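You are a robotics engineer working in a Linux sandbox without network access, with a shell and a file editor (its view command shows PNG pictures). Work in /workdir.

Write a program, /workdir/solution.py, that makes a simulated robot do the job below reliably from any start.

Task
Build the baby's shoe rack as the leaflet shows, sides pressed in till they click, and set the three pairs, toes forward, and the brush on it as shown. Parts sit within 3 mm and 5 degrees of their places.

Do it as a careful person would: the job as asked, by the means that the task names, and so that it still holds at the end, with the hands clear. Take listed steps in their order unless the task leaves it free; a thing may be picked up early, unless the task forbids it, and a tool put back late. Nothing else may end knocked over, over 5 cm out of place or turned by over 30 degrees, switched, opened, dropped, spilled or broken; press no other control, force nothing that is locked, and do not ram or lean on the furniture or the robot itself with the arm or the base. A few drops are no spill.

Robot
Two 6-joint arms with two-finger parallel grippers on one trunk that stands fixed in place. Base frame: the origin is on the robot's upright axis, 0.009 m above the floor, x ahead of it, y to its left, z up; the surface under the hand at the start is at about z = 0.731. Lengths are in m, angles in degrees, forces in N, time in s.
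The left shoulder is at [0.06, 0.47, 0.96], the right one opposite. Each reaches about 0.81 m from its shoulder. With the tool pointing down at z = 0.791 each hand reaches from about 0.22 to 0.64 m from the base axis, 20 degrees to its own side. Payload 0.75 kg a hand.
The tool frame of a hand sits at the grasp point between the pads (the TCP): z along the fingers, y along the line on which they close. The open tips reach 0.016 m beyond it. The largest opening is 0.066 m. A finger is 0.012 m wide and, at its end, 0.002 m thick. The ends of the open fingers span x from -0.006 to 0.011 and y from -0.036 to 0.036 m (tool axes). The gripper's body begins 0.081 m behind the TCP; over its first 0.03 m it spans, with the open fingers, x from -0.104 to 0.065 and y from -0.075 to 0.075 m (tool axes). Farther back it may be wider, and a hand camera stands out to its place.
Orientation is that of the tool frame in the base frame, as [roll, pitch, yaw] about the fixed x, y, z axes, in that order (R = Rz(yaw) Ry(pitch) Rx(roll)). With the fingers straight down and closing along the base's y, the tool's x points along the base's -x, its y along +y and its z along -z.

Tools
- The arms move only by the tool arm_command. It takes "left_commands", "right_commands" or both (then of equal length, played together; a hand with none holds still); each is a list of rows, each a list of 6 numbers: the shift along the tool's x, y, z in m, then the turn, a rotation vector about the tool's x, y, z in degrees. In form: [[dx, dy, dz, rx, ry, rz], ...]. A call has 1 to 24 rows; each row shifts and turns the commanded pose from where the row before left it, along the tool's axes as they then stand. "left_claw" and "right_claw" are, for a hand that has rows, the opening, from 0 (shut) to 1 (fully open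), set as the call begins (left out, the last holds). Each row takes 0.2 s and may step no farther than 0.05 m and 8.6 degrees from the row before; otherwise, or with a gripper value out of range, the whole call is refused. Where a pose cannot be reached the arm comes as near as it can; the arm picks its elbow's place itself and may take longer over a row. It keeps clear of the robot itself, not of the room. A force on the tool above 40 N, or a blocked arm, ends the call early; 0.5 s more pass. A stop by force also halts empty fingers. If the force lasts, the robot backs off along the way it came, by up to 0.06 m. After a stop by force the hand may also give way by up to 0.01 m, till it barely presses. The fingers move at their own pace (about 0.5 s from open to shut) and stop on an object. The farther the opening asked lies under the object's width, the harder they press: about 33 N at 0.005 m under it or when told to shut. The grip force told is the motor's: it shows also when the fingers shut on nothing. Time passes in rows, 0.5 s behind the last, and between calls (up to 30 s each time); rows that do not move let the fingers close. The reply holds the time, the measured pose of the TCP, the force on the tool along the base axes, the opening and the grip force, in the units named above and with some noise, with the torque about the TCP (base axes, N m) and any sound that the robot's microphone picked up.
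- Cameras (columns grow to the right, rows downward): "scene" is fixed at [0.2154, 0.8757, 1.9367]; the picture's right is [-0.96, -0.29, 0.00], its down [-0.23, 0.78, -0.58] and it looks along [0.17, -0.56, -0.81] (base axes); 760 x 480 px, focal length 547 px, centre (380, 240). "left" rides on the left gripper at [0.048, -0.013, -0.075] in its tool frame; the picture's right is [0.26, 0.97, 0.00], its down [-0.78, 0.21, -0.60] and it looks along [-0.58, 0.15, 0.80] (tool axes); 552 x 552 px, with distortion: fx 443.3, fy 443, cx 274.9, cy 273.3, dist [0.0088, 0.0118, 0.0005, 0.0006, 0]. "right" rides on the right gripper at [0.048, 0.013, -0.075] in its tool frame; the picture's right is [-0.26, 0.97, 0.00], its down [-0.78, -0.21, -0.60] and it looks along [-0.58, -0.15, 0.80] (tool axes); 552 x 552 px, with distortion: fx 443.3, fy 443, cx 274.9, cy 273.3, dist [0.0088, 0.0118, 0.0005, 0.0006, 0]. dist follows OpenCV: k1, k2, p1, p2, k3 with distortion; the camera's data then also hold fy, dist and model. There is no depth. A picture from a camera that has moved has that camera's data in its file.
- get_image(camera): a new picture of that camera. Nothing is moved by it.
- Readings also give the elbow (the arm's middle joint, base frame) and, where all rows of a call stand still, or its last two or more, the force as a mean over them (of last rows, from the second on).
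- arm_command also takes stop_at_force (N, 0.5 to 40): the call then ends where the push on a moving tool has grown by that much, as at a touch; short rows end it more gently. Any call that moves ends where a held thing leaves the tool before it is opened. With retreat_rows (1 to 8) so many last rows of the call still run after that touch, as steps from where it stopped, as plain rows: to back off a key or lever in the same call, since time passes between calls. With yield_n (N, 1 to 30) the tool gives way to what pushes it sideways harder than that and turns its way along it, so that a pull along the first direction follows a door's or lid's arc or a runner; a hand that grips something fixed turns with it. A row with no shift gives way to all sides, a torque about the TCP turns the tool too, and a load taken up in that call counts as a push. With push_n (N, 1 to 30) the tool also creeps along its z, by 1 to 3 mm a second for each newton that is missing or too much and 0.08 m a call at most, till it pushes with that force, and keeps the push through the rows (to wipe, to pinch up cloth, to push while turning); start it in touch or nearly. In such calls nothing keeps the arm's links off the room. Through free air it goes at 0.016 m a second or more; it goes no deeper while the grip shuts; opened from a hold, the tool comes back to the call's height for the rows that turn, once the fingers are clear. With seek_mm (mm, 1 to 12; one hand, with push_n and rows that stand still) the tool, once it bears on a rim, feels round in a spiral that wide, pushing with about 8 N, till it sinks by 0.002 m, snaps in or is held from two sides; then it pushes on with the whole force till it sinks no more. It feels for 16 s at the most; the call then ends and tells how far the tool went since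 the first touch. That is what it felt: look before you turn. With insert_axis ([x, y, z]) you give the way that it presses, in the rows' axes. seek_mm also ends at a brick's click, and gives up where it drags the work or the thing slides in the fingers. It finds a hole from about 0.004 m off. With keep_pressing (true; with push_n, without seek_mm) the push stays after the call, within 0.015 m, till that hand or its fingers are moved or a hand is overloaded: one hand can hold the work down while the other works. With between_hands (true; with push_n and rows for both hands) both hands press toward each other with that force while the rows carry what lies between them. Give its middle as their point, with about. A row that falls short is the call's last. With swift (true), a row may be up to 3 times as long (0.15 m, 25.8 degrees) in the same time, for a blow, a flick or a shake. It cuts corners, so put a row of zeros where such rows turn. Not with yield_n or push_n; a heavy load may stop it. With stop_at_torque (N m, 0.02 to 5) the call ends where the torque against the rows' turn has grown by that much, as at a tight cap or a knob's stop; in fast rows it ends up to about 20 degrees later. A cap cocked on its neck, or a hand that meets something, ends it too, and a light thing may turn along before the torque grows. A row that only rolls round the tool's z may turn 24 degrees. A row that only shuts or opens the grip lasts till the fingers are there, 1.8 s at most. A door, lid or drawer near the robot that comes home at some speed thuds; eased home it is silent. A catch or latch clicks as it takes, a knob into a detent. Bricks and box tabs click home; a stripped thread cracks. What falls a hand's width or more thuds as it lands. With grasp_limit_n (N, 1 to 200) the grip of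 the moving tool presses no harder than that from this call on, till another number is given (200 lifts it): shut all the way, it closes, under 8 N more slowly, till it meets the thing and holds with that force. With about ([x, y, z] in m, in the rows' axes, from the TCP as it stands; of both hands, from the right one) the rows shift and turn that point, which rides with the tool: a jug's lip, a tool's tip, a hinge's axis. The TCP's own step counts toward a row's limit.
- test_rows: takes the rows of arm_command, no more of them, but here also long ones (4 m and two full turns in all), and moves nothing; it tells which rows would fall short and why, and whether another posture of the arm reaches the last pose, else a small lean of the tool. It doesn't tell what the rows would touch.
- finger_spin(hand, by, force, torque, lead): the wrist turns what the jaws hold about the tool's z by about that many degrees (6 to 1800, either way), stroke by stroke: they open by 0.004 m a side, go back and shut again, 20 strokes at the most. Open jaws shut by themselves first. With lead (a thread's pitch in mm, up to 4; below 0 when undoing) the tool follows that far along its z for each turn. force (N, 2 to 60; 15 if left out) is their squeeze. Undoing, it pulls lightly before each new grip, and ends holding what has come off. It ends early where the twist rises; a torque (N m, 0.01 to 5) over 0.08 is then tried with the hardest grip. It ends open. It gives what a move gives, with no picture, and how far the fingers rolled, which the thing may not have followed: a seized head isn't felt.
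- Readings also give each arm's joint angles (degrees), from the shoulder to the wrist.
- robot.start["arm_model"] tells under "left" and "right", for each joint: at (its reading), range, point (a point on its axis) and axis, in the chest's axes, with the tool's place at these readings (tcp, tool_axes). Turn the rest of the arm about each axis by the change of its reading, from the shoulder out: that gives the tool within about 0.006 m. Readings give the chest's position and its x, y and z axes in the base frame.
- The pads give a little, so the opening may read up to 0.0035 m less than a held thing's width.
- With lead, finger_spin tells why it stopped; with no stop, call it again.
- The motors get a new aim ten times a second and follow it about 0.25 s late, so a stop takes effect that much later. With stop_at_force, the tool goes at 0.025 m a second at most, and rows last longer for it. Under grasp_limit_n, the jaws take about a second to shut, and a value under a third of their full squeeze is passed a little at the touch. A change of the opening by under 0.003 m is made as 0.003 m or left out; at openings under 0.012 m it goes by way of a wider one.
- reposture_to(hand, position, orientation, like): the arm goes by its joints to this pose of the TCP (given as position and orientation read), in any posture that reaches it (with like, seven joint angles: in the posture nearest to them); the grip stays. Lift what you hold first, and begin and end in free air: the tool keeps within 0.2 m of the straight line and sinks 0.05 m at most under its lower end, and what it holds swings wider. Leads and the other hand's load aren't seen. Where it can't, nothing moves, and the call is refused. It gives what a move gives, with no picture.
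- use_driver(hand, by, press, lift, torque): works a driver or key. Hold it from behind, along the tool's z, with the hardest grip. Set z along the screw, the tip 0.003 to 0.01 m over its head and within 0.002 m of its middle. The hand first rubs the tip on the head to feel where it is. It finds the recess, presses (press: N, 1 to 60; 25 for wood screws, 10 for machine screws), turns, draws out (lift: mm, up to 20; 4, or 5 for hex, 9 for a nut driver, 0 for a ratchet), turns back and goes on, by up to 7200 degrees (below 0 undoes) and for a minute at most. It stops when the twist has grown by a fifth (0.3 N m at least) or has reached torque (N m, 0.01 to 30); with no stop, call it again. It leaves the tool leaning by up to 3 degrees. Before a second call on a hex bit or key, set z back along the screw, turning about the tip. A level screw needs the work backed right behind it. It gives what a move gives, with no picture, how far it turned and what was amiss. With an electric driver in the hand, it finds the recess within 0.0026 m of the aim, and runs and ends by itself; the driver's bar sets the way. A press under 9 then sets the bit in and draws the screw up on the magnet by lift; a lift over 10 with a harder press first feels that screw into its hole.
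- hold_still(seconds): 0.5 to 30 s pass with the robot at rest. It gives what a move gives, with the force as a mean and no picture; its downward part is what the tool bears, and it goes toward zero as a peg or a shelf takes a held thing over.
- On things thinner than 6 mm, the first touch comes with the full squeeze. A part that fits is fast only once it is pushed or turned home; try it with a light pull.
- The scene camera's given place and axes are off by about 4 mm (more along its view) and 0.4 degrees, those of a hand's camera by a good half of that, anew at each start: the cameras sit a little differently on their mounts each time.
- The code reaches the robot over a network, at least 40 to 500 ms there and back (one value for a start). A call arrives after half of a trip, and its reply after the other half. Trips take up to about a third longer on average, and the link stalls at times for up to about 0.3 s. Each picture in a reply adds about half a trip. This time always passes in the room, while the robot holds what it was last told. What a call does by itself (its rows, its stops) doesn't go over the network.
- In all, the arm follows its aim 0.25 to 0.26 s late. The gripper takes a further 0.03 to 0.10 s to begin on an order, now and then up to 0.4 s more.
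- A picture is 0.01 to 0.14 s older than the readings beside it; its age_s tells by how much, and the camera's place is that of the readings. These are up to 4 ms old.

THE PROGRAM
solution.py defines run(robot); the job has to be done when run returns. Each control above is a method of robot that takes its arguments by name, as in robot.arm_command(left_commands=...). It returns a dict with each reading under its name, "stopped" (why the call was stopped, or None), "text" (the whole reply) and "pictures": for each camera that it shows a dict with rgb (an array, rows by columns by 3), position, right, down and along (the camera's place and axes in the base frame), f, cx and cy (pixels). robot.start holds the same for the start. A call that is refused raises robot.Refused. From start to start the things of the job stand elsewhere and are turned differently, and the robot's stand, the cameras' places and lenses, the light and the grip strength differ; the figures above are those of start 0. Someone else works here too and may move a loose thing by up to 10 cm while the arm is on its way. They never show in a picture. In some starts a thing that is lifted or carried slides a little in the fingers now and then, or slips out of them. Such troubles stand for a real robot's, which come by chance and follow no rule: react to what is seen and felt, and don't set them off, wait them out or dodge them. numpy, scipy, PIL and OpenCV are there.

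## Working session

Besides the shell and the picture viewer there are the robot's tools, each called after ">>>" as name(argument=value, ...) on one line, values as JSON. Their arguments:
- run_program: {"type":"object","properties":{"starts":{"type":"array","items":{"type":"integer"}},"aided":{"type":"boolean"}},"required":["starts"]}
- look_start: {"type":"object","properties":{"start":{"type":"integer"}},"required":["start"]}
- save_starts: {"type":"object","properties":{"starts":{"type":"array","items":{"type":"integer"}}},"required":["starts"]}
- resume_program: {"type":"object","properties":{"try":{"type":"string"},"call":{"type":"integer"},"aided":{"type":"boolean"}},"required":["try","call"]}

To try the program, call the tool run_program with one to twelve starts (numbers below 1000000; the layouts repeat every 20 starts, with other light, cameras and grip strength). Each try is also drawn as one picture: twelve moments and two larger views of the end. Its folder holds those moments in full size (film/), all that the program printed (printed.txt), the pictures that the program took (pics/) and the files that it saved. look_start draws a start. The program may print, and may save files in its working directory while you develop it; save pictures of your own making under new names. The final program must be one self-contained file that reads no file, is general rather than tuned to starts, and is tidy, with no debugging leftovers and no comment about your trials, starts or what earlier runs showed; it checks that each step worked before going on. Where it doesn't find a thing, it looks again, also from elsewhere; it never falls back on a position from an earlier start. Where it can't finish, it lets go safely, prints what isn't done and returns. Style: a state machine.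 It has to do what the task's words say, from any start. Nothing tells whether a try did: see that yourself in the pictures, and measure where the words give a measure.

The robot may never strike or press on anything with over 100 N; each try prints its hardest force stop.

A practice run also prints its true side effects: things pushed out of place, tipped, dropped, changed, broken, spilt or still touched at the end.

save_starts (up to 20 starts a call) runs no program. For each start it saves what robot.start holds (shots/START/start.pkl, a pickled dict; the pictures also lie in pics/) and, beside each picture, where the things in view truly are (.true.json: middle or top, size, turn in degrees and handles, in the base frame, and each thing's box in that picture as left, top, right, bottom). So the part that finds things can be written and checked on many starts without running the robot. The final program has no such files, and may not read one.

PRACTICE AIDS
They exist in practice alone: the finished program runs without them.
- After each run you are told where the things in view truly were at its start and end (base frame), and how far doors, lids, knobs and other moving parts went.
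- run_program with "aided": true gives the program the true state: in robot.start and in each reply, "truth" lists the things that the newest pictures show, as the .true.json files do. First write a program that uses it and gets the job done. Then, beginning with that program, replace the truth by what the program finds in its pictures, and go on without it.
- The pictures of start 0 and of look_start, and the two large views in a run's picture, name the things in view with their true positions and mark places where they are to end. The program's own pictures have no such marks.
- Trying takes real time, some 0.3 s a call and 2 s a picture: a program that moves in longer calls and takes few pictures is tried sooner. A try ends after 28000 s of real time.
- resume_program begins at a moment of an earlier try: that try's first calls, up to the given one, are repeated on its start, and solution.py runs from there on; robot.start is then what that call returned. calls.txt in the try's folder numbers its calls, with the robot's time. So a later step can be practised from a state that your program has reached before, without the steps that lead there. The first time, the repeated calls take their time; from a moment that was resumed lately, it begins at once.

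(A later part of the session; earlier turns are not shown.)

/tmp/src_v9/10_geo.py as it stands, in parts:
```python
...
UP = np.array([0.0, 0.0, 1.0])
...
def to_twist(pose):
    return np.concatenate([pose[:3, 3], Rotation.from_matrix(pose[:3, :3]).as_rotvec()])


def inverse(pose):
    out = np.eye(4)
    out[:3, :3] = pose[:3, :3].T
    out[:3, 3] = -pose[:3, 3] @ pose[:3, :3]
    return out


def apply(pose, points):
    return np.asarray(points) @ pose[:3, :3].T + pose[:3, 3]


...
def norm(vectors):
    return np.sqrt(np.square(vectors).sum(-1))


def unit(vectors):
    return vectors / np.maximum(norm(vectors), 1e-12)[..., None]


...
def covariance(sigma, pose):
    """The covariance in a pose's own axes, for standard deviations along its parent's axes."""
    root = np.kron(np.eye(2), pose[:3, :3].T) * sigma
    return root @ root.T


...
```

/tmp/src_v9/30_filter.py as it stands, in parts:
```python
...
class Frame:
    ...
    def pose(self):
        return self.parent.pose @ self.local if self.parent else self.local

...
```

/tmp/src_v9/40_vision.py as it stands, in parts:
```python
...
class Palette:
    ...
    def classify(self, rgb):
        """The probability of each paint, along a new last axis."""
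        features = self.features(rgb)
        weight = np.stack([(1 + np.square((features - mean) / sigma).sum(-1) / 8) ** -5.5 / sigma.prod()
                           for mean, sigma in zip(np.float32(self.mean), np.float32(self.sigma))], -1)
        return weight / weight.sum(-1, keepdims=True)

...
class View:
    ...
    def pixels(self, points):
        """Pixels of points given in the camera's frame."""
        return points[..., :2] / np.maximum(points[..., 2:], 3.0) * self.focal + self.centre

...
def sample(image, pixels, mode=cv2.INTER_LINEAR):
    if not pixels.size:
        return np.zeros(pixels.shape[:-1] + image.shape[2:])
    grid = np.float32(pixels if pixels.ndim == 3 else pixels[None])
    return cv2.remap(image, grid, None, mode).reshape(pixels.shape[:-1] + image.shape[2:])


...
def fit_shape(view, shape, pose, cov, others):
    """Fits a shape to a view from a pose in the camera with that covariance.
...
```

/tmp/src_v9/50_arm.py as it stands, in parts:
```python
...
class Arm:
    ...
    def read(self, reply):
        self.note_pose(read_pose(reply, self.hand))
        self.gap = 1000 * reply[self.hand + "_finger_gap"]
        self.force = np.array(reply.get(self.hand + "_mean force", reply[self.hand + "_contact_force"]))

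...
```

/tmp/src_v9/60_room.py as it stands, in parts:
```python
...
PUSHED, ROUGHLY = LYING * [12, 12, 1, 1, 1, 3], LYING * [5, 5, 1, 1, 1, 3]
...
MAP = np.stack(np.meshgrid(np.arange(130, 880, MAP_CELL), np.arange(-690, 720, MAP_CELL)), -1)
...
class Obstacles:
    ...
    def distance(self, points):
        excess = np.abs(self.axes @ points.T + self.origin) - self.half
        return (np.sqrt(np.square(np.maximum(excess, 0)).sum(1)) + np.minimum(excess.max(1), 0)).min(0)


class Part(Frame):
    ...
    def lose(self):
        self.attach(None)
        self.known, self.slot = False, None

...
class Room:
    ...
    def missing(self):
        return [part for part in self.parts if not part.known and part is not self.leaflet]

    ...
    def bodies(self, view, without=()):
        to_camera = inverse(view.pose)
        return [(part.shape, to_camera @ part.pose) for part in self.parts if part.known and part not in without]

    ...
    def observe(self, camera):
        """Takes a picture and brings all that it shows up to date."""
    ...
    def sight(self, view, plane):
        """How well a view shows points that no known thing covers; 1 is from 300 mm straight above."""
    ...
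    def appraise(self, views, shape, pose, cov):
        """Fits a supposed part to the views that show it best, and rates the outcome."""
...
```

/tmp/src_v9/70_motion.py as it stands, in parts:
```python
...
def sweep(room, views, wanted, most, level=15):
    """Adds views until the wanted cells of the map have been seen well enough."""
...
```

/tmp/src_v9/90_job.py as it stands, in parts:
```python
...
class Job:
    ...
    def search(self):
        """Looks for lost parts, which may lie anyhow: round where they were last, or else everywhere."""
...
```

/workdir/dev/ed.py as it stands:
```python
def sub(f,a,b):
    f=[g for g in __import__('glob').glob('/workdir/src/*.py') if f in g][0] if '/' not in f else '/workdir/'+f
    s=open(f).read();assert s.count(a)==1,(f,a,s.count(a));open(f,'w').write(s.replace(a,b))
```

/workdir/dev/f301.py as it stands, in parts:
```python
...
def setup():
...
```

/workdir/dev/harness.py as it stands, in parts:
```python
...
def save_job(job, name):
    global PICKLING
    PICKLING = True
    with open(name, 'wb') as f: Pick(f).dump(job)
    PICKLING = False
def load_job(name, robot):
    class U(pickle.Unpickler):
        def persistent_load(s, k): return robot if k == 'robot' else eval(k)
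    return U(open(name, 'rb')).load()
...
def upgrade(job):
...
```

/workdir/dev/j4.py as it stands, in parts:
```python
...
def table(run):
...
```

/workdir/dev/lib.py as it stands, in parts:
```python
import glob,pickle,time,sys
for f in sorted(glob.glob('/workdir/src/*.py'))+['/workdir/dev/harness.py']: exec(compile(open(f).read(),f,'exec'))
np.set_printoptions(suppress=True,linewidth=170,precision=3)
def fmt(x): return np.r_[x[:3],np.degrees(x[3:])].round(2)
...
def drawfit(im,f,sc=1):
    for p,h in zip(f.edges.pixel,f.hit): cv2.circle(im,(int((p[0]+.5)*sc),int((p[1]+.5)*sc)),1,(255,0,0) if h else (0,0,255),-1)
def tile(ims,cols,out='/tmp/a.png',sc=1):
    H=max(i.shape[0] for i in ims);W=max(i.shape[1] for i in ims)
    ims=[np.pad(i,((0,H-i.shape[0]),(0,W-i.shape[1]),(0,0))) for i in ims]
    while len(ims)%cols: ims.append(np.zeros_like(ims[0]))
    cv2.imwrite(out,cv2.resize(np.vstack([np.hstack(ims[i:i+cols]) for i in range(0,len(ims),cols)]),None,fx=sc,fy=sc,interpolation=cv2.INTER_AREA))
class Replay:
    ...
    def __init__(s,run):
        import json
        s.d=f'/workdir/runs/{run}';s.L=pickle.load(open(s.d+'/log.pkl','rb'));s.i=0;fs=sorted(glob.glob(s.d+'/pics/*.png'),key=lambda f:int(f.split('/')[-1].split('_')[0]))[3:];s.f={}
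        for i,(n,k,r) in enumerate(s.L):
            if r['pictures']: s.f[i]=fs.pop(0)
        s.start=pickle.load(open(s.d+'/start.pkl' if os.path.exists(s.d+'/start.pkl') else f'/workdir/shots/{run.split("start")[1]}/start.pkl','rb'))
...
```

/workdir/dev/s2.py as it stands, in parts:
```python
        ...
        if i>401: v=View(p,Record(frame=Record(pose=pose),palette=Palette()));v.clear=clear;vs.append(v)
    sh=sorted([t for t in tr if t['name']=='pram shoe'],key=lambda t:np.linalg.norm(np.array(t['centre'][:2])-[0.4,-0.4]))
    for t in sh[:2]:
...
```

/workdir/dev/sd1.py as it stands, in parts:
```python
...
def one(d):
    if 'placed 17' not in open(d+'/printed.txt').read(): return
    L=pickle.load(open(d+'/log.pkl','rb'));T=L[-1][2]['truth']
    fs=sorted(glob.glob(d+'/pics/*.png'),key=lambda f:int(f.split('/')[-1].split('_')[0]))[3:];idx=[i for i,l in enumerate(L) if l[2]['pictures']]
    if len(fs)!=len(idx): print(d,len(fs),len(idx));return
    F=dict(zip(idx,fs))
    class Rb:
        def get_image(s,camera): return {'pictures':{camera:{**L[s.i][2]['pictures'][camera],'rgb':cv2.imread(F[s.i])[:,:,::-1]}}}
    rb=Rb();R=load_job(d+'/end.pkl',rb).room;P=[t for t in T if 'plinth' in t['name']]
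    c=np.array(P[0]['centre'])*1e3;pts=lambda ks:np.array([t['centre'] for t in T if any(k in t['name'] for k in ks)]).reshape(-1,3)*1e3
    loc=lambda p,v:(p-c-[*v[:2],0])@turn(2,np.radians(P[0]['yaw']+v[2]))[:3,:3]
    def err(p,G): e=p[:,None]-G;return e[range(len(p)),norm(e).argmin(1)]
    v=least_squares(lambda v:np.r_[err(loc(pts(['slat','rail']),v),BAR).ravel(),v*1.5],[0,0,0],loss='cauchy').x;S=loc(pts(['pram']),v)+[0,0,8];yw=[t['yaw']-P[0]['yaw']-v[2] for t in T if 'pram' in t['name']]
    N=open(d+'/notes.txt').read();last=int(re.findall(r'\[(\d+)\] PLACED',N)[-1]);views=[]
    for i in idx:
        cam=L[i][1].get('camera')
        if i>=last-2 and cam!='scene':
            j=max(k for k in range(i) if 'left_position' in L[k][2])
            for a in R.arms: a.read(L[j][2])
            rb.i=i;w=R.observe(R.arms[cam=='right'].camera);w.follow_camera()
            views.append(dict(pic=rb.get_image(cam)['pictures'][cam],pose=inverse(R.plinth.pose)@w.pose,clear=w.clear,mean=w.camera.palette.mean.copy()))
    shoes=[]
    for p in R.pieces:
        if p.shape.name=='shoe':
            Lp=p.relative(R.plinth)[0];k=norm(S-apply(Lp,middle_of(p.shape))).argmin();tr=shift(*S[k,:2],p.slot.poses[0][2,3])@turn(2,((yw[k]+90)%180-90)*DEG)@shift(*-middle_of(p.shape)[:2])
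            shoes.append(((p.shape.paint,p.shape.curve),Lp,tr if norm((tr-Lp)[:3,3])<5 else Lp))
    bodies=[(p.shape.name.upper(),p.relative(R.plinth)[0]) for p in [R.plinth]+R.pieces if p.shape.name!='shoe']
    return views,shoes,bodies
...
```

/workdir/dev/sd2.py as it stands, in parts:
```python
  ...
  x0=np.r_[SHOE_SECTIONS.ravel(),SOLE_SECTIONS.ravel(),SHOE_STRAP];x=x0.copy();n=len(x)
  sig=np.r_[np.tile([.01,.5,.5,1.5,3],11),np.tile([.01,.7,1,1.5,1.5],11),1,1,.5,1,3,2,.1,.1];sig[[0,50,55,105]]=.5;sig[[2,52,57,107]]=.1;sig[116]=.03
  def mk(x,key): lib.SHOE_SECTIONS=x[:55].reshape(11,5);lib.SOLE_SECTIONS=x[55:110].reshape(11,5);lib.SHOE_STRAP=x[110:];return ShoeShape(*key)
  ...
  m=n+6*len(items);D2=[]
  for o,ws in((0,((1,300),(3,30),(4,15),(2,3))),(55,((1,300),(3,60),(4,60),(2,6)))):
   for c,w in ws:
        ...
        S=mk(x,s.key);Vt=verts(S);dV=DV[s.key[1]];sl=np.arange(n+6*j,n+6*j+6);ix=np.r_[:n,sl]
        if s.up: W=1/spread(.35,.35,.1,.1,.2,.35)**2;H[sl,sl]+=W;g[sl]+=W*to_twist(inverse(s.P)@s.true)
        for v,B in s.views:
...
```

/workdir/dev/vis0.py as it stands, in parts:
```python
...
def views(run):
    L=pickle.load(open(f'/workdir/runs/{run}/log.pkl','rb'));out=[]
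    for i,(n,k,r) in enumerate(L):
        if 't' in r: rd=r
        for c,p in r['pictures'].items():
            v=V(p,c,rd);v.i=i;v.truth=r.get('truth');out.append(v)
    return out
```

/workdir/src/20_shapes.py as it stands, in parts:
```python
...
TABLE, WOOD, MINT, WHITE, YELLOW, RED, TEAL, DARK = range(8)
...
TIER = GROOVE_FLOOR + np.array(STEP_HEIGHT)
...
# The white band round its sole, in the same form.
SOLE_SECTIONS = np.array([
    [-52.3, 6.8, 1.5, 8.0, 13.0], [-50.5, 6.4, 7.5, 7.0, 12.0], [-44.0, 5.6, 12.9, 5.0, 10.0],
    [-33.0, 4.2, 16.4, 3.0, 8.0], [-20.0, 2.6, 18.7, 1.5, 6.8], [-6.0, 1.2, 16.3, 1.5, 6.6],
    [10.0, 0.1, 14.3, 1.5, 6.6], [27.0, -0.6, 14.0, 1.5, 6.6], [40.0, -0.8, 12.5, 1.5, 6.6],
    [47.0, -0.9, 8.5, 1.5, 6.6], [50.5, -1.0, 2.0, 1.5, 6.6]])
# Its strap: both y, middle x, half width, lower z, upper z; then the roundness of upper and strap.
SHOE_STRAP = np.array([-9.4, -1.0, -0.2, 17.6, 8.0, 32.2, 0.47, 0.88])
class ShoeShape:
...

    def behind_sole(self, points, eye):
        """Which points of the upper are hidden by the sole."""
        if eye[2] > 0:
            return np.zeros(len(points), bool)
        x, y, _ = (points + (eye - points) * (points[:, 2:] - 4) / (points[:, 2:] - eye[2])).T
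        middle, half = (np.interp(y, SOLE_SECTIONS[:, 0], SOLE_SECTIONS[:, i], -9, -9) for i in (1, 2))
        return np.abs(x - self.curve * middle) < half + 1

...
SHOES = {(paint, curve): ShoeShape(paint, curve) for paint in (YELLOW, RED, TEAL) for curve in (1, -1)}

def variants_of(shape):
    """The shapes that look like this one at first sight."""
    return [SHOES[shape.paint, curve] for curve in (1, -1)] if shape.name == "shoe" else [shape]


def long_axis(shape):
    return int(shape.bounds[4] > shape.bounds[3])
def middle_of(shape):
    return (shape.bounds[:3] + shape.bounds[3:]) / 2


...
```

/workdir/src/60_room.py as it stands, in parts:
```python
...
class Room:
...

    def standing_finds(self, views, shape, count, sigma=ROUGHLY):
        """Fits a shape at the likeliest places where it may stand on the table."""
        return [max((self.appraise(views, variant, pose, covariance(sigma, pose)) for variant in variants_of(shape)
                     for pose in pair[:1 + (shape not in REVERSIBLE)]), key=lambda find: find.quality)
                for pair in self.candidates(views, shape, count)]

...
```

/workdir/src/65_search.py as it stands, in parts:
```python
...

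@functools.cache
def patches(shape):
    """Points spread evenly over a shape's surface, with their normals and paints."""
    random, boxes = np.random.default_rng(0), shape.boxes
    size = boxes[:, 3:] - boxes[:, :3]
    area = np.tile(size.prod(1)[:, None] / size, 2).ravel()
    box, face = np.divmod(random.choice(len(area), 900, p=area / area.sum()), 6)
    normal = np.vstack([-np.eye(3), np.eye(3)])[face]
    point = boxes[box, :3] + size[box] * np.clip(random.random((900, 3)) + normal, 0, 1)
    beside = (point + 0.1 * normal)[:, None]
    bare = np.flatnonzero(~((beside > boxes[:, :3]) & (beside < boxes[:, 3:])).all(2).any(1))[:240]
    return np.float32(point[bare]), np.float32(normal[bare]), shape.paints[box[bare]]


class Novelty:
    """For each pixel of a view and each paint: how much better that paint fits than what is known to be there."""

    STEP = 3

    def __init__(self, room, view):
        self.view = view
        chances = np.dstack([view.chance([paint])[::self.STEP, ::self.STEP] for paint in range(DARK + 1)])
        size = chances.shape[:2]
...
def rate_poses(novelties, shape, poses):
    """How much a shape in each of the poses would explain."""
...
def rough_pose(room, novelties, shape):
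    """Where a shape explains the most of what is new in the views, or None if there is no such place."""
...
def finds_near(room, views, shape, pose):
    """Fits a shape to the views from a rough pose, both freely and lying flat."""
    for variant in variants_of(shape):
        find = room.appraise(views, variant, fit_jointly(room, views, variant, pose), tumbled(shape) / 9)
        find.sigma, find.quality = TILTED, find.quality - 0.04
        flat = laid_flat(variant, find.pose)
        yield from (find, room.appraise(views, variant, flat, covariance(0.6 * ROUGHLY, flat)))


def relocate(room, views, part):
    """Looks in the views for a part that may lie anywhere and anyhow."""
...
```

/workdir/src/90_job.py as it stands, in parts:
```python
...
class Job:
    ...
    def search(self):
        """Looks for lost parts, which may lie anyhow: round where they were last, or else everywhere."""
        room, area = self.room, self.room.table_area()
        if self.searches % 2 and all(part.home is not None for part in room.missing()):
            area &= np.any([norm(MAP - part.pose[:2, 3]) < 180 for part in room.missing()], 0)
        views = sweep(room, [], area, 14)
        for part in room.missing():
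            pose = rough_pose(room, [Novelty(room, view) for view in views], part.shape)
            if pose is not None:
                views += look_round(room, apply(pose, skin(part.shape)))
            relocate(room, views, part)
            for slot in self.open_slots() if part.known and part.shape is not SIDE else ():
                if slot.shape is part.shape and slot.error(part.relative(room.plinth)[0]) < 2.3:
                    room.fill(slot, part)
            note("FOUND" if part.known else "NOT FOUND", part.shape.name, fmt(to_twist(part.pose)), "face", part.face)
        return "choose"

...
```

View /tmp/a.png

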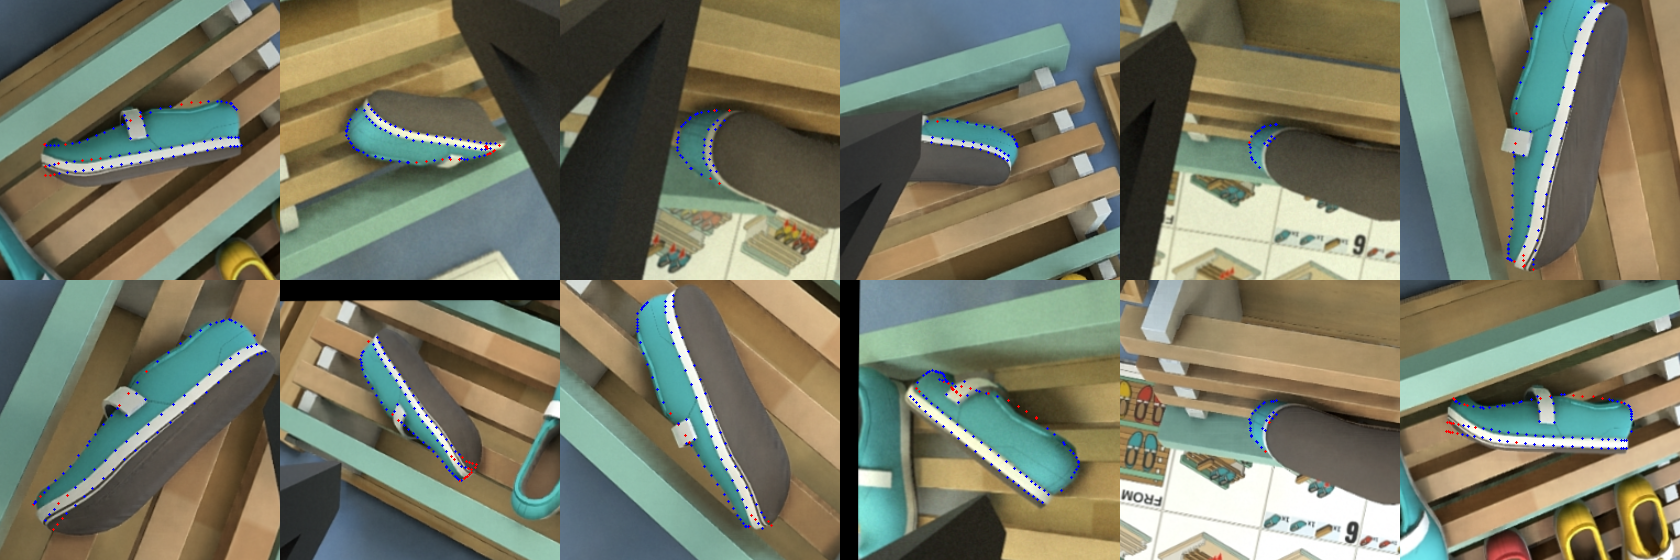

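```bash
cd /workdir/dev; sed -i 's/;sig\[116\]=.03/;sig[:55]=1e-3;sig[110:]=1e-4/; s/(55,((1,300),(3,60),(4,60),(2,6)))/(55,((1,300),(3,20),(4,20),(2,6)))/; s/inverse(s.P)@s.true)/inverse(s.P)@s.true@shift(-.4*s.key[1]))/' sd2.py; python3 - <<'E'
from ed import sub
sub('20_shapes','[-52.3, 6.8, 1.5, 8.0, 13.0], [-50.5, 6.4, 7.5, 7.0, 12.0], [-44.0, 5.6, 12.9, 5.0, 10.0]','[-52.3, 6.8, 1.5, 11.0, 15.5], [-50.5, 6.4, 7.5, 10.0, 14.5], [-44.0, 5.6, 12.9, 7.5, 12.0]')
sub('20_shapes','[-33.0, 4.2, 16.4, 3.0, 8.0]','[-33.0, 4.2, 16.4, 4.3, 8.8]')
E
python3 sd2.py
```

```text
0 202 [0.724 0.866] [0.774 1.639]
4 202 [0.724 0.883] [0.886 0.908]
8 202 [0.726 0.879] [0.865 0.796]
11 202 [0.725 0.883] [0.879 0.797]
[0.762 0.846 0.945 0.94  1.    0.95  0.906 0.858 0.89  0.716 1.    0.734]
[[-50.7   6.8   1.5  15.4  22.7 -52.4   6.2   1.5   9.6  14.5]
 [-49.    6.4   7.1  14.4  21.7 -50.5   6.1   8.6   9.   13.9]
 [-43.    5.6  11.9  12.3  19.9 -44.    5.4  11.6   6.8  11.8]
 [-33.    4.2  15.4   9.4  18.2 -33.    4.3  15.    3.9   8.8]
 [-20.    2.6  17.7   7.3  19.9 -20.    3.1  18.1   2.3   7.1]
 [ -6.    1.2  15.3   6.6  24.8  -6.    1.9  17.6   2.3   7.1]
 [ 10.    0.1  14.3   7.1  30.   10.    0.7  16.4   2.4   7.2]
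 [ 27.   -0.6  14.    8.4  30.8  27.   -0.3  16.    2.5   7.3]
 [ 41.   -0.8  12.5  10.5  29.4  40.   -1.   13.    2.6   7.4]
 [ 48.5  -0.9   9.5  11.9  27.3  47.   -1.3   8.8   2.6   7.4]
 [ 52.1  -1.    2.   12.6  24.1  50.3  -1.5   2.    2.6   7.4]] [-9.4  -1.   -0.2  17.6   8.   32.2   0.47  0.88]
[[  0.226   0.885   0.408  12.018]
 [  0.37   -0.465   0.804  62.117]
 [  0.901  -0.031  -0.432 120.329]
 [  0.      0.      0.      1.   ]]
```

View /tmp/a.png

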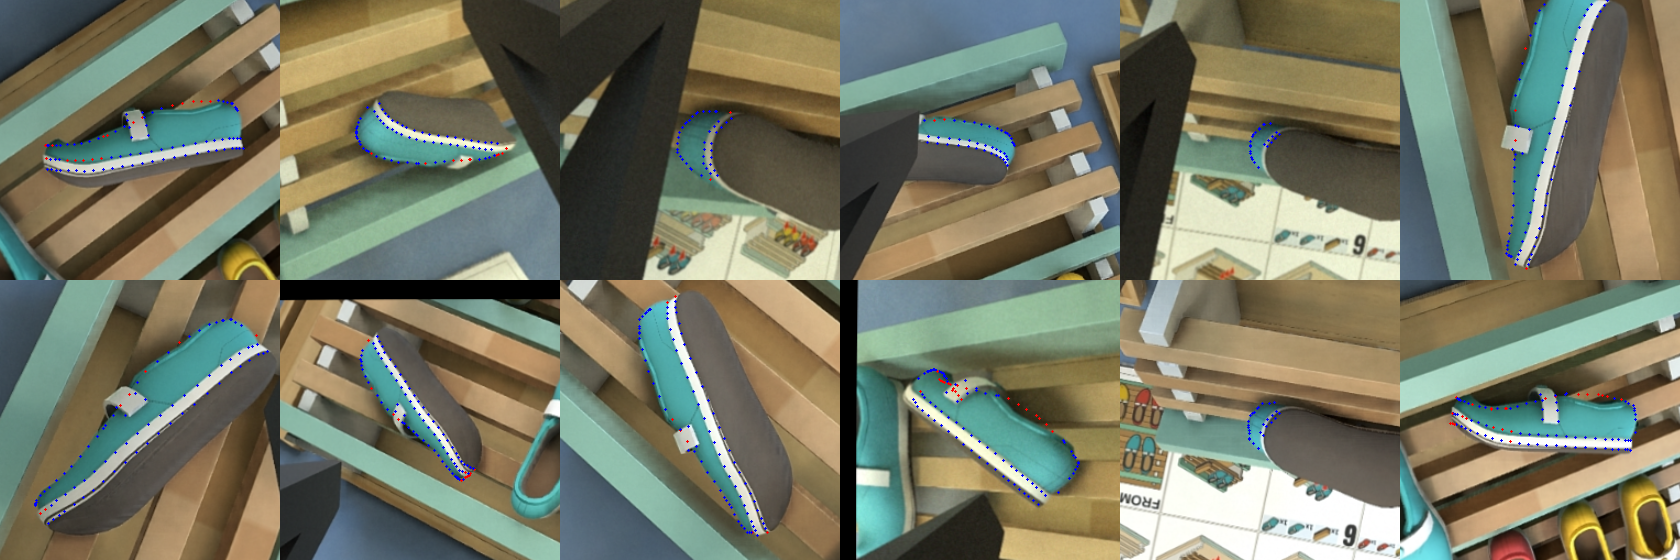

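```bash
cd /workdir/dev; python3 - <<'E'
import re
p='/workdir/src/20_shapes.py';s=open(p).read()
a=s.index('SOLE_SECTIONS = np.array([');b=s.index('# Its strap')
s=s[:a]+'''SOLE_SECTIONS = np.array([
    [-52.4, 6.2, 1.5, 9.6, 14.5], [-50.5, 6.1, 8.0, 9.0, 13.9], [-44.0, 5.4, 11.8, 6.8, 11.8],
    [-33.0, 4.3, 15.3, 3.9, 8.8], [-20.0, 3.1, 18.1, 2.3, 7.1], [-6.0, 1.9, 17.6, 2.3, 7.1],
    [10.0, 0.7, 16.4, 2.4, 7.2], [27.0, -0.3, 16.0, 2.5, 7.3], [40.0, -1.0, 13.0, 2.6, 7.4],
    [47.0, -1.3, 8.8, 2.6, 7.4], [50.3, -1.5, 2.0, 2.6, 7.4]])
'''+s[b:];open(p,'w').write(s)
E
cat > i301.py <<'E'
from f301 import *
import lib
_n=lib.note;lib.note=lambda *a:None if 'view' in a[0] or 'rack' in a[0] else _n(*a)
job,R,shoe,V=setup();T=np.load('/tmp/true301b.npy');sh=shoe.shape
for n in(1068,1070,1072,1074,1149,1166,1201,1205,1207):
    v=V[n];px=v.pixels(apply(inverse(v.pose)@T,[[0,20.,0],[0,0,0],[3,-25,0]]));print(n,'rate %.2f'%rate_poses([Novelty(R,v)],sh,T[None])[0],sample(v.rgb,px)[0],v.camera.palette.classify(sample(v.rgb,px)).mean(0).round(2))
for a,b,c in((1064,1068,1074),(1076,1109,1109),(1111,1113,1113),(1115,1146,1153),(1155,1159,1166),(1168,1199,1207)):
    vs=[v for n,v in V.items() if a<=n<=c];shoe.shape=sh;relocate(R,vs,shoe);print('=>',shoe.known,shoe.shape.curve,fmt(to_twist(inverse(T)@shoe.pose)),shoe.face);shoe.lose()
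E
python3 i301.py
```

```text
1068 rate 0.11 [101  96  76] [0.13 0.21 0.07 0.53 0.   0.01 0.01 0.04]
1070 rate -0.16 [36 34 27] [0.05 0.35 0.02 0.07 0.01 0.02 0.   0.47]
1072 rate -0.14 [90 84 66] [0.08 0.18 0.03 0.12 0.   0.01 0.   0.56]
1074 rate -0.29 [86 79 61] [0.07 0.6  0.04 0.12 0.01 0.03 0.01 0.13]
1149 rate -0.40 [77 72 57] [0.13 0.31 0.06 0.26 0.01 0.02 0.01 0.2 ]
1166 rate -0.35 [96 90 81] [0.04 0.4  0.05 0.32 0.01 0.01 0.   0.16]
1201 rate -0.04 [83 77 58] [0.04 0.25 0.02 0.06 0.   0.02 0.   0.61]
1205 rate -0.02 [93 88 67] [0.11 0.44 0.06 0.27 0.01 0.03 0.01 0.09]
1207 rate -0.11 [67 67 64] [0.04 0.04 0.02 0.08 0.   0.   0.   0.81]
rough shoe [487.385  96.875  71.185] 0.060597125
finds (0.41 0.75 True) (0.36 0.77 True) (0.34 0.50 False)
=> False -1 [-30.18 -28.82 -13.96 110.18  66.95  68.1 ] 0
rough shoe [496.424  89.881 119.015] 0.20089665
finds (0.56 0.88 True) (0.52 0.83 True) (0.49 0.79 True)
=> True 1 [-1.71  0.58 -2.31 -1.95 -4.2  -9.55] 3
rough shoe [499.937  92.996 125.926] 0.06120968
finds (0.71 0.90 False) (0.66 1.00 True) (0.60 1.00 True)
=> False -1 [-1.71  0.58 -2.31 -1.95 -4.2  -9.55] 3
rough shoe [494.86   86.038  94.903] 0.5830171
finds (0.59 0.76 True) (0.56 0.77 True) (0.47 0.68 False)
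=> True -1 [-34.22   3.01  21.85  -2.73  12.3   -9.45] 3
rough shoe [498.259  86.702  94.37 ] 0.40735102
finds (0.26 0.41 True) (0.25 0.42 True) (0.23 0.37 True)
=> False -1 [-34.22   3.01  21.85  -2.73  12.3   -9.45] 3
rough shoe [496.544  93.787 120.616] 0.27234837
finds (0.43 0.75 True) (0.41 0.80 True) (0.28 0.47 False)
=> True -1 [ 0.38 -0.82  0.72  0.83  4.39  1.27] 3
```

```bash
cd /workdir/dev; grep -n "variants_of" ../src/*.py; python3 - <<'E'
from ed import sub
sub('65_search','''    """Points spread evenly over a shape's surface, with their normals and paints."""''','''    """Points spread evenly over a shape's surface, with their normals and paints; a shoe's drab sole has none."""''')
sub('65_search','''    bare = np.flatnonzero(~((beside > boxes[:, :3]) & (beside < boxes[:, 3:])).all(2).any(1))[:240]
''','''    covered = ((beside > boxes[:, :3]) & (beside < boxes[:, 3:])).all(2).any(1)
    bare = np.flatnonzero(~covered & ((normal[:, 2] >= 0) | (shape.name != "shoe")))[:240]
''')
sub('65_search','for variant in variants_of(shape):','for variant in room.variants_of(shape):')
sub('20_shapes','''def variants_of(shape):
    """The shapes that look like this one at first sight."""
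    return [SHOES[shape.paint, curve] for curve in (1, -1)] if shape.name == "shoe" else [shape]


''','')
sub('60_room','''    def standing_finds(self, views, shape, count, sigma=ROUGHLY):
        """Fits a shape at the likeliest places where it may stand on the table."""
        return [max((self.appraise(views, variant, pose, covariance(sigma, pose)) for variant in variants_of(shape)
''','''    def variants_of(self, shape):
        """The shapes that look like this one at first sight, less a shoe that is known to be elsewhere."""
        if shape.name != "shoe":
            return [shape]
        found = [part.shape for part in self.pieces if part.known]
        return [SHOES[shape.paint, curve] for curve in (1, -1) if SHOES[shape.paint, curve] not in found]

    def standing_finds(self, views, shape, count, sigma=ROUGHLY):
        """Fits a shape at the likeliest places where it may stand on the table."""
        return [max((self.appraise(views, variant, pose, covariance(sigma, pose)) for variant in self.variants_of(shape)
''')
E
python3 i301.py | cut -c1-100
```

```text
../src/20_shapes.py:183:def variants_of(shape):
../src/60_room.py:308:        return [max((self.appraise(views, variant, pose, covariance(sigma, pose)) for variant in variants_of(shape)
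../src/65_search.py:127:    for variant in variants_of(shape):
1068 rate 0.19 [101  96  76] [0.13 0.21 0.07 0.53 0.   0.01 0.01 0.04]
1070 rate -0.02 [36 34 27] [0.05 0.35 0.02 0.07 0.01 0.02 0.   0.47]
1072 rate -0.03 [90 84 66] [0.08 0.18 0.03 0.12 0.   0.01 0.   0.56]
1074 rate -0.08 [86 79 61] [0.07 0.6  0.04 0.12 0.01 0.03 0.01 0.13]
1149 rate -0.11 [77 72 57] [0.13 0.31 0.06 0.26 0.01 0.02 0.01 0.2 ]
1166 rate -0.10 [96 90 81] [0.04 0.4  0.05 0.32 0.01 0.01 0.   0.16]
1201 rate 0.02 [83 77 58] [0.04 0.25 0.02 0.06 0.   0.02 0.   0.61]
1205 rate 0.02 [93 88 67] [0.11 0.44 0.06 0.27 0.01 0.03 0.01 0.09]
1207 rate -0.01 [67 67 64] [0.04 0.04 0.02 0.08 0.   0.   0.   0.81]
rough shoe [495.147  93.075 120.634] 0.5221478
finds (0.54 0.76 True) (0.15 0.39 True) (0.13 0.29 False)
=> True -1 [-0.13 -0.9   0.48  0.2   0.1   1.07] 3
rough shoe [494.886  90.322 119.173] 0.27410734
finds (0.48 0.72 True) (0.46 0.72 True) (0.42 0.54 False)
=> True -1 [ 0.4   0.04 -1.03 -2.58 -0.75 -2.14] 3
rough shoe [486.018 104.079  79.231] 0.09302736
finds (0.41 0.93 True) (0.10 0.22 False) (0.10 0.11 False)
=> False -1 [ 0.4   0.04 -1.03 -2.58 -0.75 -2.14] 3
rough shoe [494.264  86.968  97.874] 1.101934
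finds (0.67 0.87 True) (0.61 0.79 True) (0.55 0.72 True)
=> True -1 [-45.83   1.49  29.09   3.82  25.55  -2.71] 3
rough shoe [493.353  90.733 116.409] 0.8515693
finds (0.60 0.83 True) (0.36 0.53 True) (0.21 0.40 True)
=> True -1 [ 0.11  0.55 -0.05  1.67 -0.11 -0.06] 3
rough shoe [495.526  92.887 122.019] 0.5656997
finds (0.50 0.77 True) (0.26 0.50 True) (0.25 0.47 False)
=> True -1 [ 0.45 -0.73  0.55  0.93  4.39  1.39] 3
```

```bash
cd /workdir/dev; python3 - <<'E'
from ed import sub
sub('65_search','''        rating, height = rate_poses(novelties, shape, poses), ground.distance((poses @ middle)[:, :3, 3])
        elite = poses[np.argsort(0.005 * np.abs(height - half.min()) - rating)[:count // 10]]
''','''        rating, soles = rate_poses(novelties, shape, poses), (poses @ middle)[:, :3, 3] - half.min() * UP
        elite = poses[np.argsort(0.005 * np.abs(ground.distance(soles)) - rating)[:count // 10]]
''')
E
cat > j301.py <<'E'
from f301 import *
import lib
_n=lib.note;lib.note=lambda *a:None
job,R,shoe,V=setup();T=np.load('/tmp/true301b.npy');sh=shoe.shape
ns=[n for n in V if 1115<=n<=1153];N=[Novelty(R,V[n]) for n in ns]
for k in range(3):
  p=rough_pose(R,N,sh);print(fmt(to_twist(inverse(T)@p)),rate_poses(N,sh,np.array([p,T])))
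for n,v in zip(ns,N):
    r=rate_poses([v],sh,np.array([p,T]))
    if abs(r).max()>.01: print(n,r,unit(v.view.pose[:3,3]-T[:3,3]))
E
python3 j301.py
```

```text
[-13.49   2.38   8.23   2.11   2.     5.42] [1.09  0.801]
[-15.37   2.6    9.95   3.66   2.37   4.58] [1.116 0.801]
[-19.77   3.75  12.96   1.98   6.03   2.66] [1.073 0.801]
1121 [-0.004 -0.016] [0.178 0.817 0.548]
1135 [0.168 0.201] [-0.343 -0.133  0.93 ]
1149 [-0.044 -0.11 ] [-0.908 -0.343  0.241]
1151 [0.446 0.375] [0.003 0.004 1.   ]
1153 [0.51  0.351] [0.063 0.237 0.969]
```

```bash
cd /workdir/dev; sed -i "s#glob.glob('/workdir/src/\*.py')#glob.glob(__import__('os').environ.get('SRC','/workdir/src')+'/*.py')#" lib.py; cat > reg0.py <<'E'
# builds /tmp/reg/*.pkl: the job with the views of each logged search
from lib import *
import lib
from multiprocessing import Pool
lib.note=lambda *a:None;cv2.setNumThreads(1);os.makedirs('/tmp/reg',exist_ok=True)
def one(d):
  try:
    N=open(d+'/notes.txt').read();S=re.findall(r'\[(\d+)\] == search.*?\[(\d+)\] (?:NOT )?FOUND',N,re.S)
    if not S or not N.startswith(('[3]','[2]','[5]','[4]','[1]')): return
    L=pickle.load(open(d+'/log.pkl','rb'))
    fs=sorted(glob.glob(d+'/pics/*.png'),key=lambda f:int(f.split('/')[-1].split('_')[0]))[3:];idx=[i for i,l in enumerate(L) if l[2]['pictures']]
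    if len(fs)!=len(idx): print(d,len(fs),len(idx));return
    F=dict(zip(idx,fs))
    class Rb(Recorder):
        def __init__(s): s.i=0
        def get_image(s,camera): return {'pictures':{camera:{**L[s.i][2]['pictures'][camera],'rgb':cv2.imread(F[s.i])[:,:,::-1]}}}
    for a,b in S:
        a,b=int(a),int(b);rb=Rb();job=load_job(f'{d}/job{a:04d}.pkl',rb);upgrade(job);R=job.room;job.views=[];T={}
        for i in range(a,b):
            if i in F: rb.i=i;job.views.append(R.observe(R.arms[L[i][1]['camera']=='right'].camera));T.update({tuple(t['centre']):t for t in L[i][2]['truth']})
            else:
                for arm in R.arms: arm.read(L[i][2])
        job.truth=list(T.values());job.move=None;save_job(job,f'/tmp/reg/{d[-12:]}_{a}.pkl')
  except Exception as e: print(d,repr(e))
Pool(2).map(one,sorted(glob.glob('/workdir/runs/03[1-9]_*')+glob.glob('/workdir/runs/04[0246]_*')))
import f301
job,R,shoe,V=f301.setup();R.robot=None;job.move=None;job.truth=[dict(name='pram shoe',centre=[.503,.084,.857])]
for a,c in((1064,1074),(1076,1109),(1115,1153),(1155,1166),(1168,1207)):
    job.views=[v for n,v in V.items() if a<=n<=c];save_job(job,f'/tmp/reg/045_start301_{a}.pkl')
E
time python3 reg0.py 2>&1 | tail; ls /tmp/reg | wc -l; cat > reg.py <<'E'
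from lib import *
import lib
from multiprocessing import Pool
lib.note=lambda *a:None;cv2.setNumThreads(1)
def one(f):
    job=load_job(f,None);upgrade(job);R=job.room;p=R.missing()[0];t=time.process_time();relocate(R,job.views,p);t=time.process_time()-t
    c=apply(inverse(R.base.pose)@p.pose,middle_of(p.shape))
    e=min([norm(np.array(x['centre'])*1e3-c) for x in job.truth if x['name'].endswith(p.shape.name)],default=-1)
    return f[9:-4],p.shape.name,p.known,round(e,1),p.face,round(p.pose[2,3]),round(t,1),p.pose
O=Pool(2).map(one,sorted(glob.glob('/tmp/reg/'+(sys.argv[2] if len(sys.argv)>2 else '')+'*.pkl')),1);pickle.dump(O,open(f'/tmp/reg_{sys.argv[1]}.pkl','wb'))
print(len(O),'found',sum(o[2] and o[3]<9 for o in O),'cpu',np.mean([o[6] for o in O]))
B={o[0]:o for o in pickle.load(open('/tmp/reg_old.pkl','rb'))}
for o in O:
    b=B[o[0]]
    if not o[2] or o[3]>9 or b[2] and b[4]!=o[4]: print(*o[:6],'| old',*b[2:5])
E
```

```text
/workdir/runs/034_start151 FileNotFoundError(2, 'No such file or directory')
/workdir/runs/044_start254 FileNotFoundError(2, 'No such file or directory')
/workdir/runs/044_start257 FileNotFoundError(2, 'No such file or directory')
/workdir/runs/044_start259 FileNotFoundError(2, 'No such file or directory')
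/workdir/runs/031_start104 FileNotFoundError(2, 'No such file or directory')
/workdir/runs/031_start111 FileNotFoundError(2, 'No such file or directory')
/workdir/runs/032_start143 FileNotFoundError(2, 'No such file or directory')
/workdir/runs/032_start145 FileNotFoundError(2, 'No such file or directory')
/workdir/runs/042_start234 FileNotFoundError(2, 'No such file or directory')
/workdir/runs/044_start250 FileNotFoundError(2, 'No such file or directory')
66
real	0m45.841s
user	1m12.270s
sys	0m2.842s
```

```bash
cd /workdir/dev; export OMP_NUM_THREADS=1 OPENBLAS_NUM_THREADS=1; time SRC=/tmp/src_v9 python3 reg.py old; time python3 reg.py new
```

```text
66 found 57 cpu 5.851515151515152
031_start111_155 side True 245.9 0 0 | old True 245.9 0
031_start122_981 shoe False 53.9 0 154 | old False 53.9 0
045_start301_1064 shoe False 50.6 0 100 | old False 50.6 0
045_start301_1076 shoe False 50.6 0 100 | old False 50.6 0
045_start301_1115 shoe False 50.6 0 100 | old False 50.6 0
045_start301_1155 shoe False 50.6 0 100 | old False 50.6 0
045_start301_1168 shoe False 50.6 0 100 | old False 50.6 0
046_start301_1079 shoe False 62.8 0 158 | old False 62.8 0
046_start301_1090 shoe False 62.8 0 158 | old False 62.8 0
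66 found 63 cpu 5.322727272727273
031_start111_155 side True 245.9 0 0 | old True 245.9 0
031_start122_492 rail True 3.2 3 8 | old True 3.3 1
031_start122_981 shoe True 18.7 0 109 | old False 53.9 0
046_start301_1079 shoe False 62.8 0 158 | old False 62.8 0
real	3m37.760s
user	6m31.159s
sys	0m4.457s

real	3m22.450s
user	5m57.009s
sys	0m4.231s
```

```bash
cd /workdir/dev; export OMP_NUM_THREADS=1 OPENBLAS_NUM_THREADS=1; sed -n 25,58p ../src/20_shapes.py; sed -i 's/b\[2\] and b\[4\]!=o\[4\]/b[2] and b[7][:3,2]@o[7][:3,2]<.9/' reg.py; cat > reg1.py <<'E'
from lib import *
ims=[]
for f in sys.argv[1:]:
    job=load_job(f'/tmp/reg/{f}.pkl',None);upgrade(job);R=job.room;p=R.missing()[0];rough_pose(R,[Novelty(R,v) for v in job.views[:-3]],p.shape);relocate(R,job.views,p);print(p.known,fmt(to_twist(p.pose)),[t['centre'] for t in job.truth if t['name'].endswith(p.shape.name)])
    for v in job.views[-6:]:
        im=np.uint8(v.rgb[:,:,::-1]).copy();fit=p.known and fit_shape(v,p.shape,inverse(v.pose)@p.pose,np.zeros((6,6)),R.bodies(v,[p]))
        if fit: drawfit(im,fit)
        ims.append(im)
    while len(ims)%6: ims.append(ims[0]*0)
tile(ims,6,sc=.5)
E
python3 reg1.py 031_start122_981 046_start301_1079
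```

```text
        rows = np.array([row for box, given in zip(self.boxes, boxes)
                         for row in self.edge_samples(box, given[6], given[7])])
        self.point, self.face, self.flank = rows[:, 0:3], rows[:, 3:6], rows[:, 6:9]
        self.radius, self.edge_paint = rows[:, 9:10], rows[:, 10].astype(int)
        self.close_only = rows[:, 11] > 0

    def edge_samples(self, box, paint, radii):
        same = self.boxes[self.paints == paint]
        for (axis, a, b), sign_a, sign_b in itertools.product(((0, 2, 1), (1, 2, 0), (2, 1, 0)),
                                                              (-1, 1), (-1, 1)):
            length = box[3 + axis] - box[axis]
            count = int(np.sqrt(length) * 1.9 - 3.4)
            face, flank = np.eye(3)[a] * sign_a, np.eye(3)[b] * sign_b
            for index in range(3 * count) if length > 40 else range(1, 3 * count, 3):
                point = np.where(face + flank > 0, box[3:], box[:3])
                point[axis] += 1.5 + (index + 0.5) / (3 * count) * (length - 3)
                beside = point + 0.1 * np.array([face - flank, flank - face, face + flank])
                inside = (beside[:, None] > same[:, :3]) & (beside[:, None] < same[:, 3:])
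                if not inside.all(2).any():
                    yield [*point, *face, *flank, radii[axis], paint, index % 3 != 1]

    def outline(self, eye):
        """The edge samples that face an eye, given in the body's frame."""
        sight, distance = unit(eye - self.point), norm(eye - self.point)
        on_face, on_flank = (sight * self.face).sum(1), (sight * self.flank).sum(1)
        crease = (on_face > 0) & (on_flank > 0)
        along, diagonal = np.cross(self.face, self.flank), self.face + self.flank
        out = unit(np.cross(along, sight))
        out *= np.sign((out * np.where(crease[:, None], self.flank - self.face, diagonal)).sum(1))[:, None]
        point = self.point + self.radius * (np.where(crease[:, None], diagonal * 0.707, out) - diagonal)
        steepness = np.where(crease, np.minimum(on_face, on_flank), np.maximum(on_face, on_flank))
        keep = (steepness > np.minimum(0.15, distance / 2400)) & ~(self.close_only & (distance > 135))
        return Record(point=point[keep], probe=self.point[keep], along=along[keep], out=out[keep],
                      paint=self.edge_paint[keep], crease=crease[keep])
rough shoe [ 227.475 -406.504    8.073] -0.0
rough shoe [458.414  67.252 113.763] 0.28310686
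finds (0.66 0.92 False) (0.65 0.87 False) (0.61 0.90 True)
True [471.09  53.41 100.4    0.     0.   -61.48] [[0.319, 0.083, 0.809], [0.326, 0.039, 0.809], [0.333, -0.016, 0.809], [0.34, -0.059, 0.809], [0.452, 0.064, 0.864], [0.467, -0.419, 0.763]]
rough shoe [357.22  193.448  43.386] 0.001996604
rough shoe [ 389.417 -288.14     1.884] 0.40188566
finds (0.28 0.30 False) (0.24 0.45 False) (0.24 0.30 False)
False [477.   102.65 158.29   0.6   -0.41 124.59] [[0.335, 0.13, 0.802], [0.346, 0.087, 0.802], [0.361, 0.035, 0.802], [0.373, -0.009, 0.802], [0.451, 0.089, 0.857], [0.635, -0.368, 0.757]]
```

View /tmp/a.png

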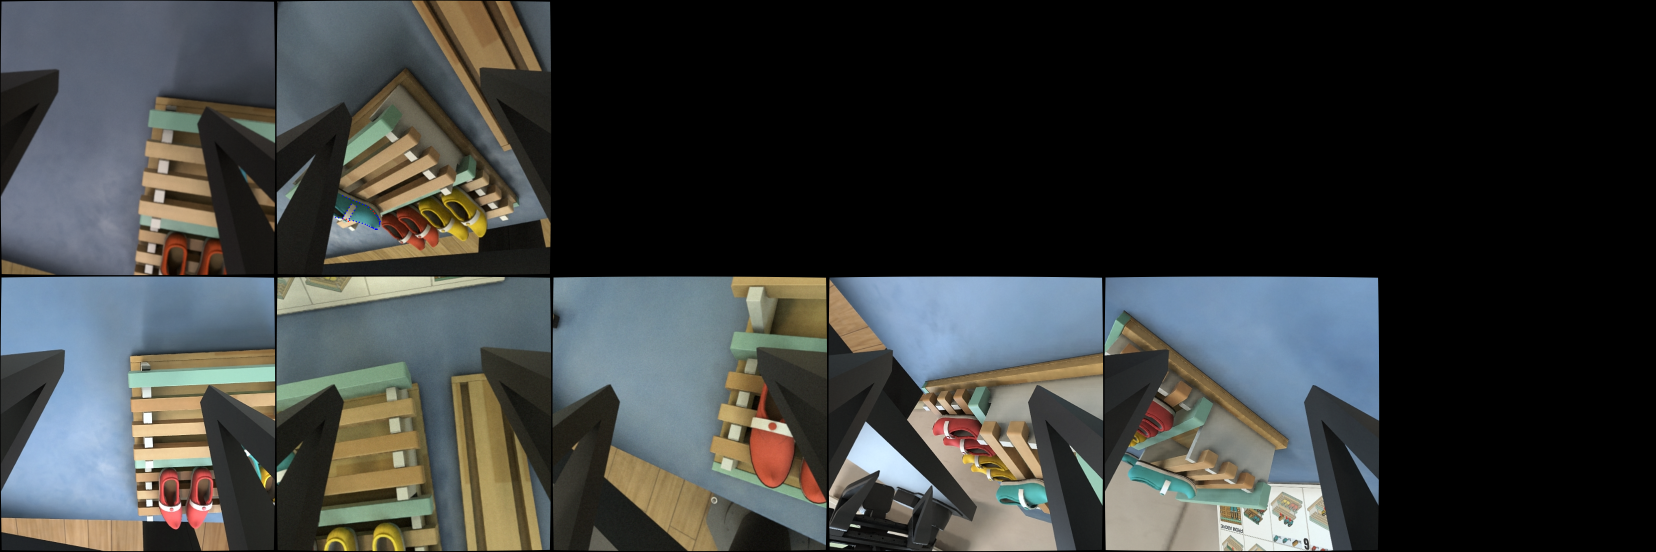

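```bash
cd /workdir/dev; export OMP_NUM_THREADS=1 OPENBLAS_NUM_THREADS=1; grep -n "sweep(\|patches(" ../src/*.py; python3 - <<'E'
from ed import sub
p='/workdir/src/65_search.py';s=open(p).read();a=s.index('@functools.cache\ndef patches');b=s.index('class Novelty');open(p,'w').write(s[:a]+s[b:])
sub('65_search','patches(shape)','shape.patches')
sub('20_shapes','''    def outline(self, eye):
        """The edge samples that face''','''    @functools.cached_property
    def patches(self):
        """Points spread evenly over the surface, with their normals and paints."""
        random, boxes = np.random.default_rng(0), self.boxes
        size = boxes[:, 3:] - boxes[:, :3]
        area = np.tile(size.prod(1)[:, None] / size, 2).ravel()
        box, face = np.divmod(random.choice(len(area), 900, p=area / area.sum()), 6)
        normal = np.vstack([-np.eye(3), np.eye(3)])[face]
        point = boxes[box, :3] + size[box] * np.clip(random.random((900, 3)) + normal, 0, 1)
        beside = (point + 0.1 * normal)[:, None]
        bare = np.flatnonzero(~((beside > boxes[:, :3]) & (beside < boxes[:, 3:])).all(2).any(1))[:240]
        return np.float32(point[bare]), np.float32(normal[bare]), self.paints[box[bare]]

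    def outline(self, eye):
        """The edge samples that face''')
sub('20_shapes','''    def behind_sole(self''','''    @functools.cached_property
    def patches(self):
        """Points spread over the upper, less its opening, and along the band, with their normals and paints."""
        area = norm(np.cross(np.gradient(self.grid, axis=0), np.gradient(self.grid, axis=1))).ravel()
        point, normal = self.grid.reshape(-1, 3), self.normal.reshape(-1, 3)
        area[(np.abs(point[:, 0]) < 10) & (np.abs(point[:, 1] - 23) < 23)] = 0
        upper = np.random.default_rng(0).choice(len(area), 190, p=area / area.sum())
        paint = np.where(np.abs(point[upper, 1] - SHOE_STRAP[:2].mean()) < 4, WHITE, self.paint)
        band = self.band.mean(0)[::2]
        outward = unit(np.cross(np.gradient(band, axis=0), self.curve * UP))
        return (np.float32([*point[upper], *band]), np.float32([*normal[upper], *outward]),
                np.r_[paint, [WHITE] * len(band)])

    def behind_sole(self''')
sub('90_job','''        views = sweep(room, [], area, 14)
''','''        views = sweep(room, [], area, 14)
        views = sweep(room, views, area & (norm(MAP - room.plinth.pose[:2, 3]) < 150), 4, TIER[1] + 25)
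''')
E
sed -i 's/for a,b,c in/for rep in range(3):\n  for a,b,c in/; s/^_n=lib.note;.*/lib.note=lambda *a:None/' i301.py; python3 i301.py | cut -c1-70
```

```text
../src/65_search.py:6:def patches(shape):
../src/65_search.py:56:    point, normal, paint = patches(shape)
../src/70_motion.py:178:def sweep(room, views, wanted, most, level=15):
../src/90_job.py:37:            sweep(room, views, norm(MAP - [420, 30]) < 150 + 30 * len(views), 1)
../src/90_job.py:59:        views, self.views = sweep(room, self.views, WORK_AREA, 12), []
../src/90_job.py:80:        views = sweep(room, [], area, 14)
1068 rate 0.40 [101  96  76] [0.13 0.21 0.07 0.53 0.   0.01 0.01 0.04]
1070 rate -0.00 [36 34 27] [0.05 0.35 0.02 0.07 0.01 0.02 0.   0.47]
1072 rate -0.04 [90 84 66] [0.08 0.18 0.03 0.12 0.   0.01 0.   0.56]
1074 rate -0.01 [86 79 61] [0.07 0.6  0.04 0.12 0.01 0.03 0.01 0.13]
1149 rate -0.10 [77 72 57] [0.13 0.31 0.06 0.26 0.01 0.02 0.01 0.2 ]
1166 rate -0.08 [96 90 81] [0.04 0.4  0.05 0.32 0.01 0.01 0.   0.16]
1201 rate 0.15 [83 77 58] [0.04 0.25 0.02 0.06 0.   0.02 0.   0.61]
1205 rate 0.17 [93 88 67] [0.11 0.44 0.06 0.27 0.01 0.03 0.01 0.09]
1207 rate 0.03 [67 67 64] [0.04 0.04 0.02 0.08 0.   0.   0.   0.81]
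=> True -1 [-0.82 -1.11  0.99 -0.28  0.21  0.19] 3
=> True -1 [ 1.26 -0.34 -0.68  0.83  2.42  1.4 ] 3
=> False -1 [ 1.26 -0.34 -0.68  0.83  2.42  1.4 ] 3
=> True -1 [-1.65  0.01  1.18  0.27  3.37 -0.74] 3
=> True -1 [-0.08  0.57  0.12  1.41  0.52 -0.15] 3
=> True -1 [ 0.8  -0.27 -0.09  1.24  4.04  1.7 ] 3
=> True -1 [-0.03 -0.83  0.35  0.3   0.08  1.11] 3
=> True -1 [ 1.05 -0.26 -1.01  0.03  2.12  0.15] 3
=> False -1 [ 1.05 -0.26 -1.01  0.03  2.12  0.15] 3
=> False -1 [ 1.05 -0.26 -1.01  0.03  2.12  0.15] 3
=> False -1 [ 1.05 -0.26 -1.01  0.03  2.12  0.15] 3
=> True -1 [ 0.37 -0.86  0.77  0.84  4.4   1.28] 3
=> False -1 [ 0.37 -0.86  0.77  0.84  4.4   1.28] 3
=> True -1 [ 0.87 -0.35 -0.56  0.39  2.37  0.55] 3
=> False -1 [ 0.87 -0.35 -0.56  0.39  2.37  0.55] 3
=> True -1 [-45.84   3.24  28.95   3.78  25.55  -2.7 ] 3
=> True -1 [-2.19 -0.01  1.61 -0.27  2.92 -1.75] 3
=> True -1 [ 0.76 -0.31  0.01  1.1   4.17  1.71] 3
```

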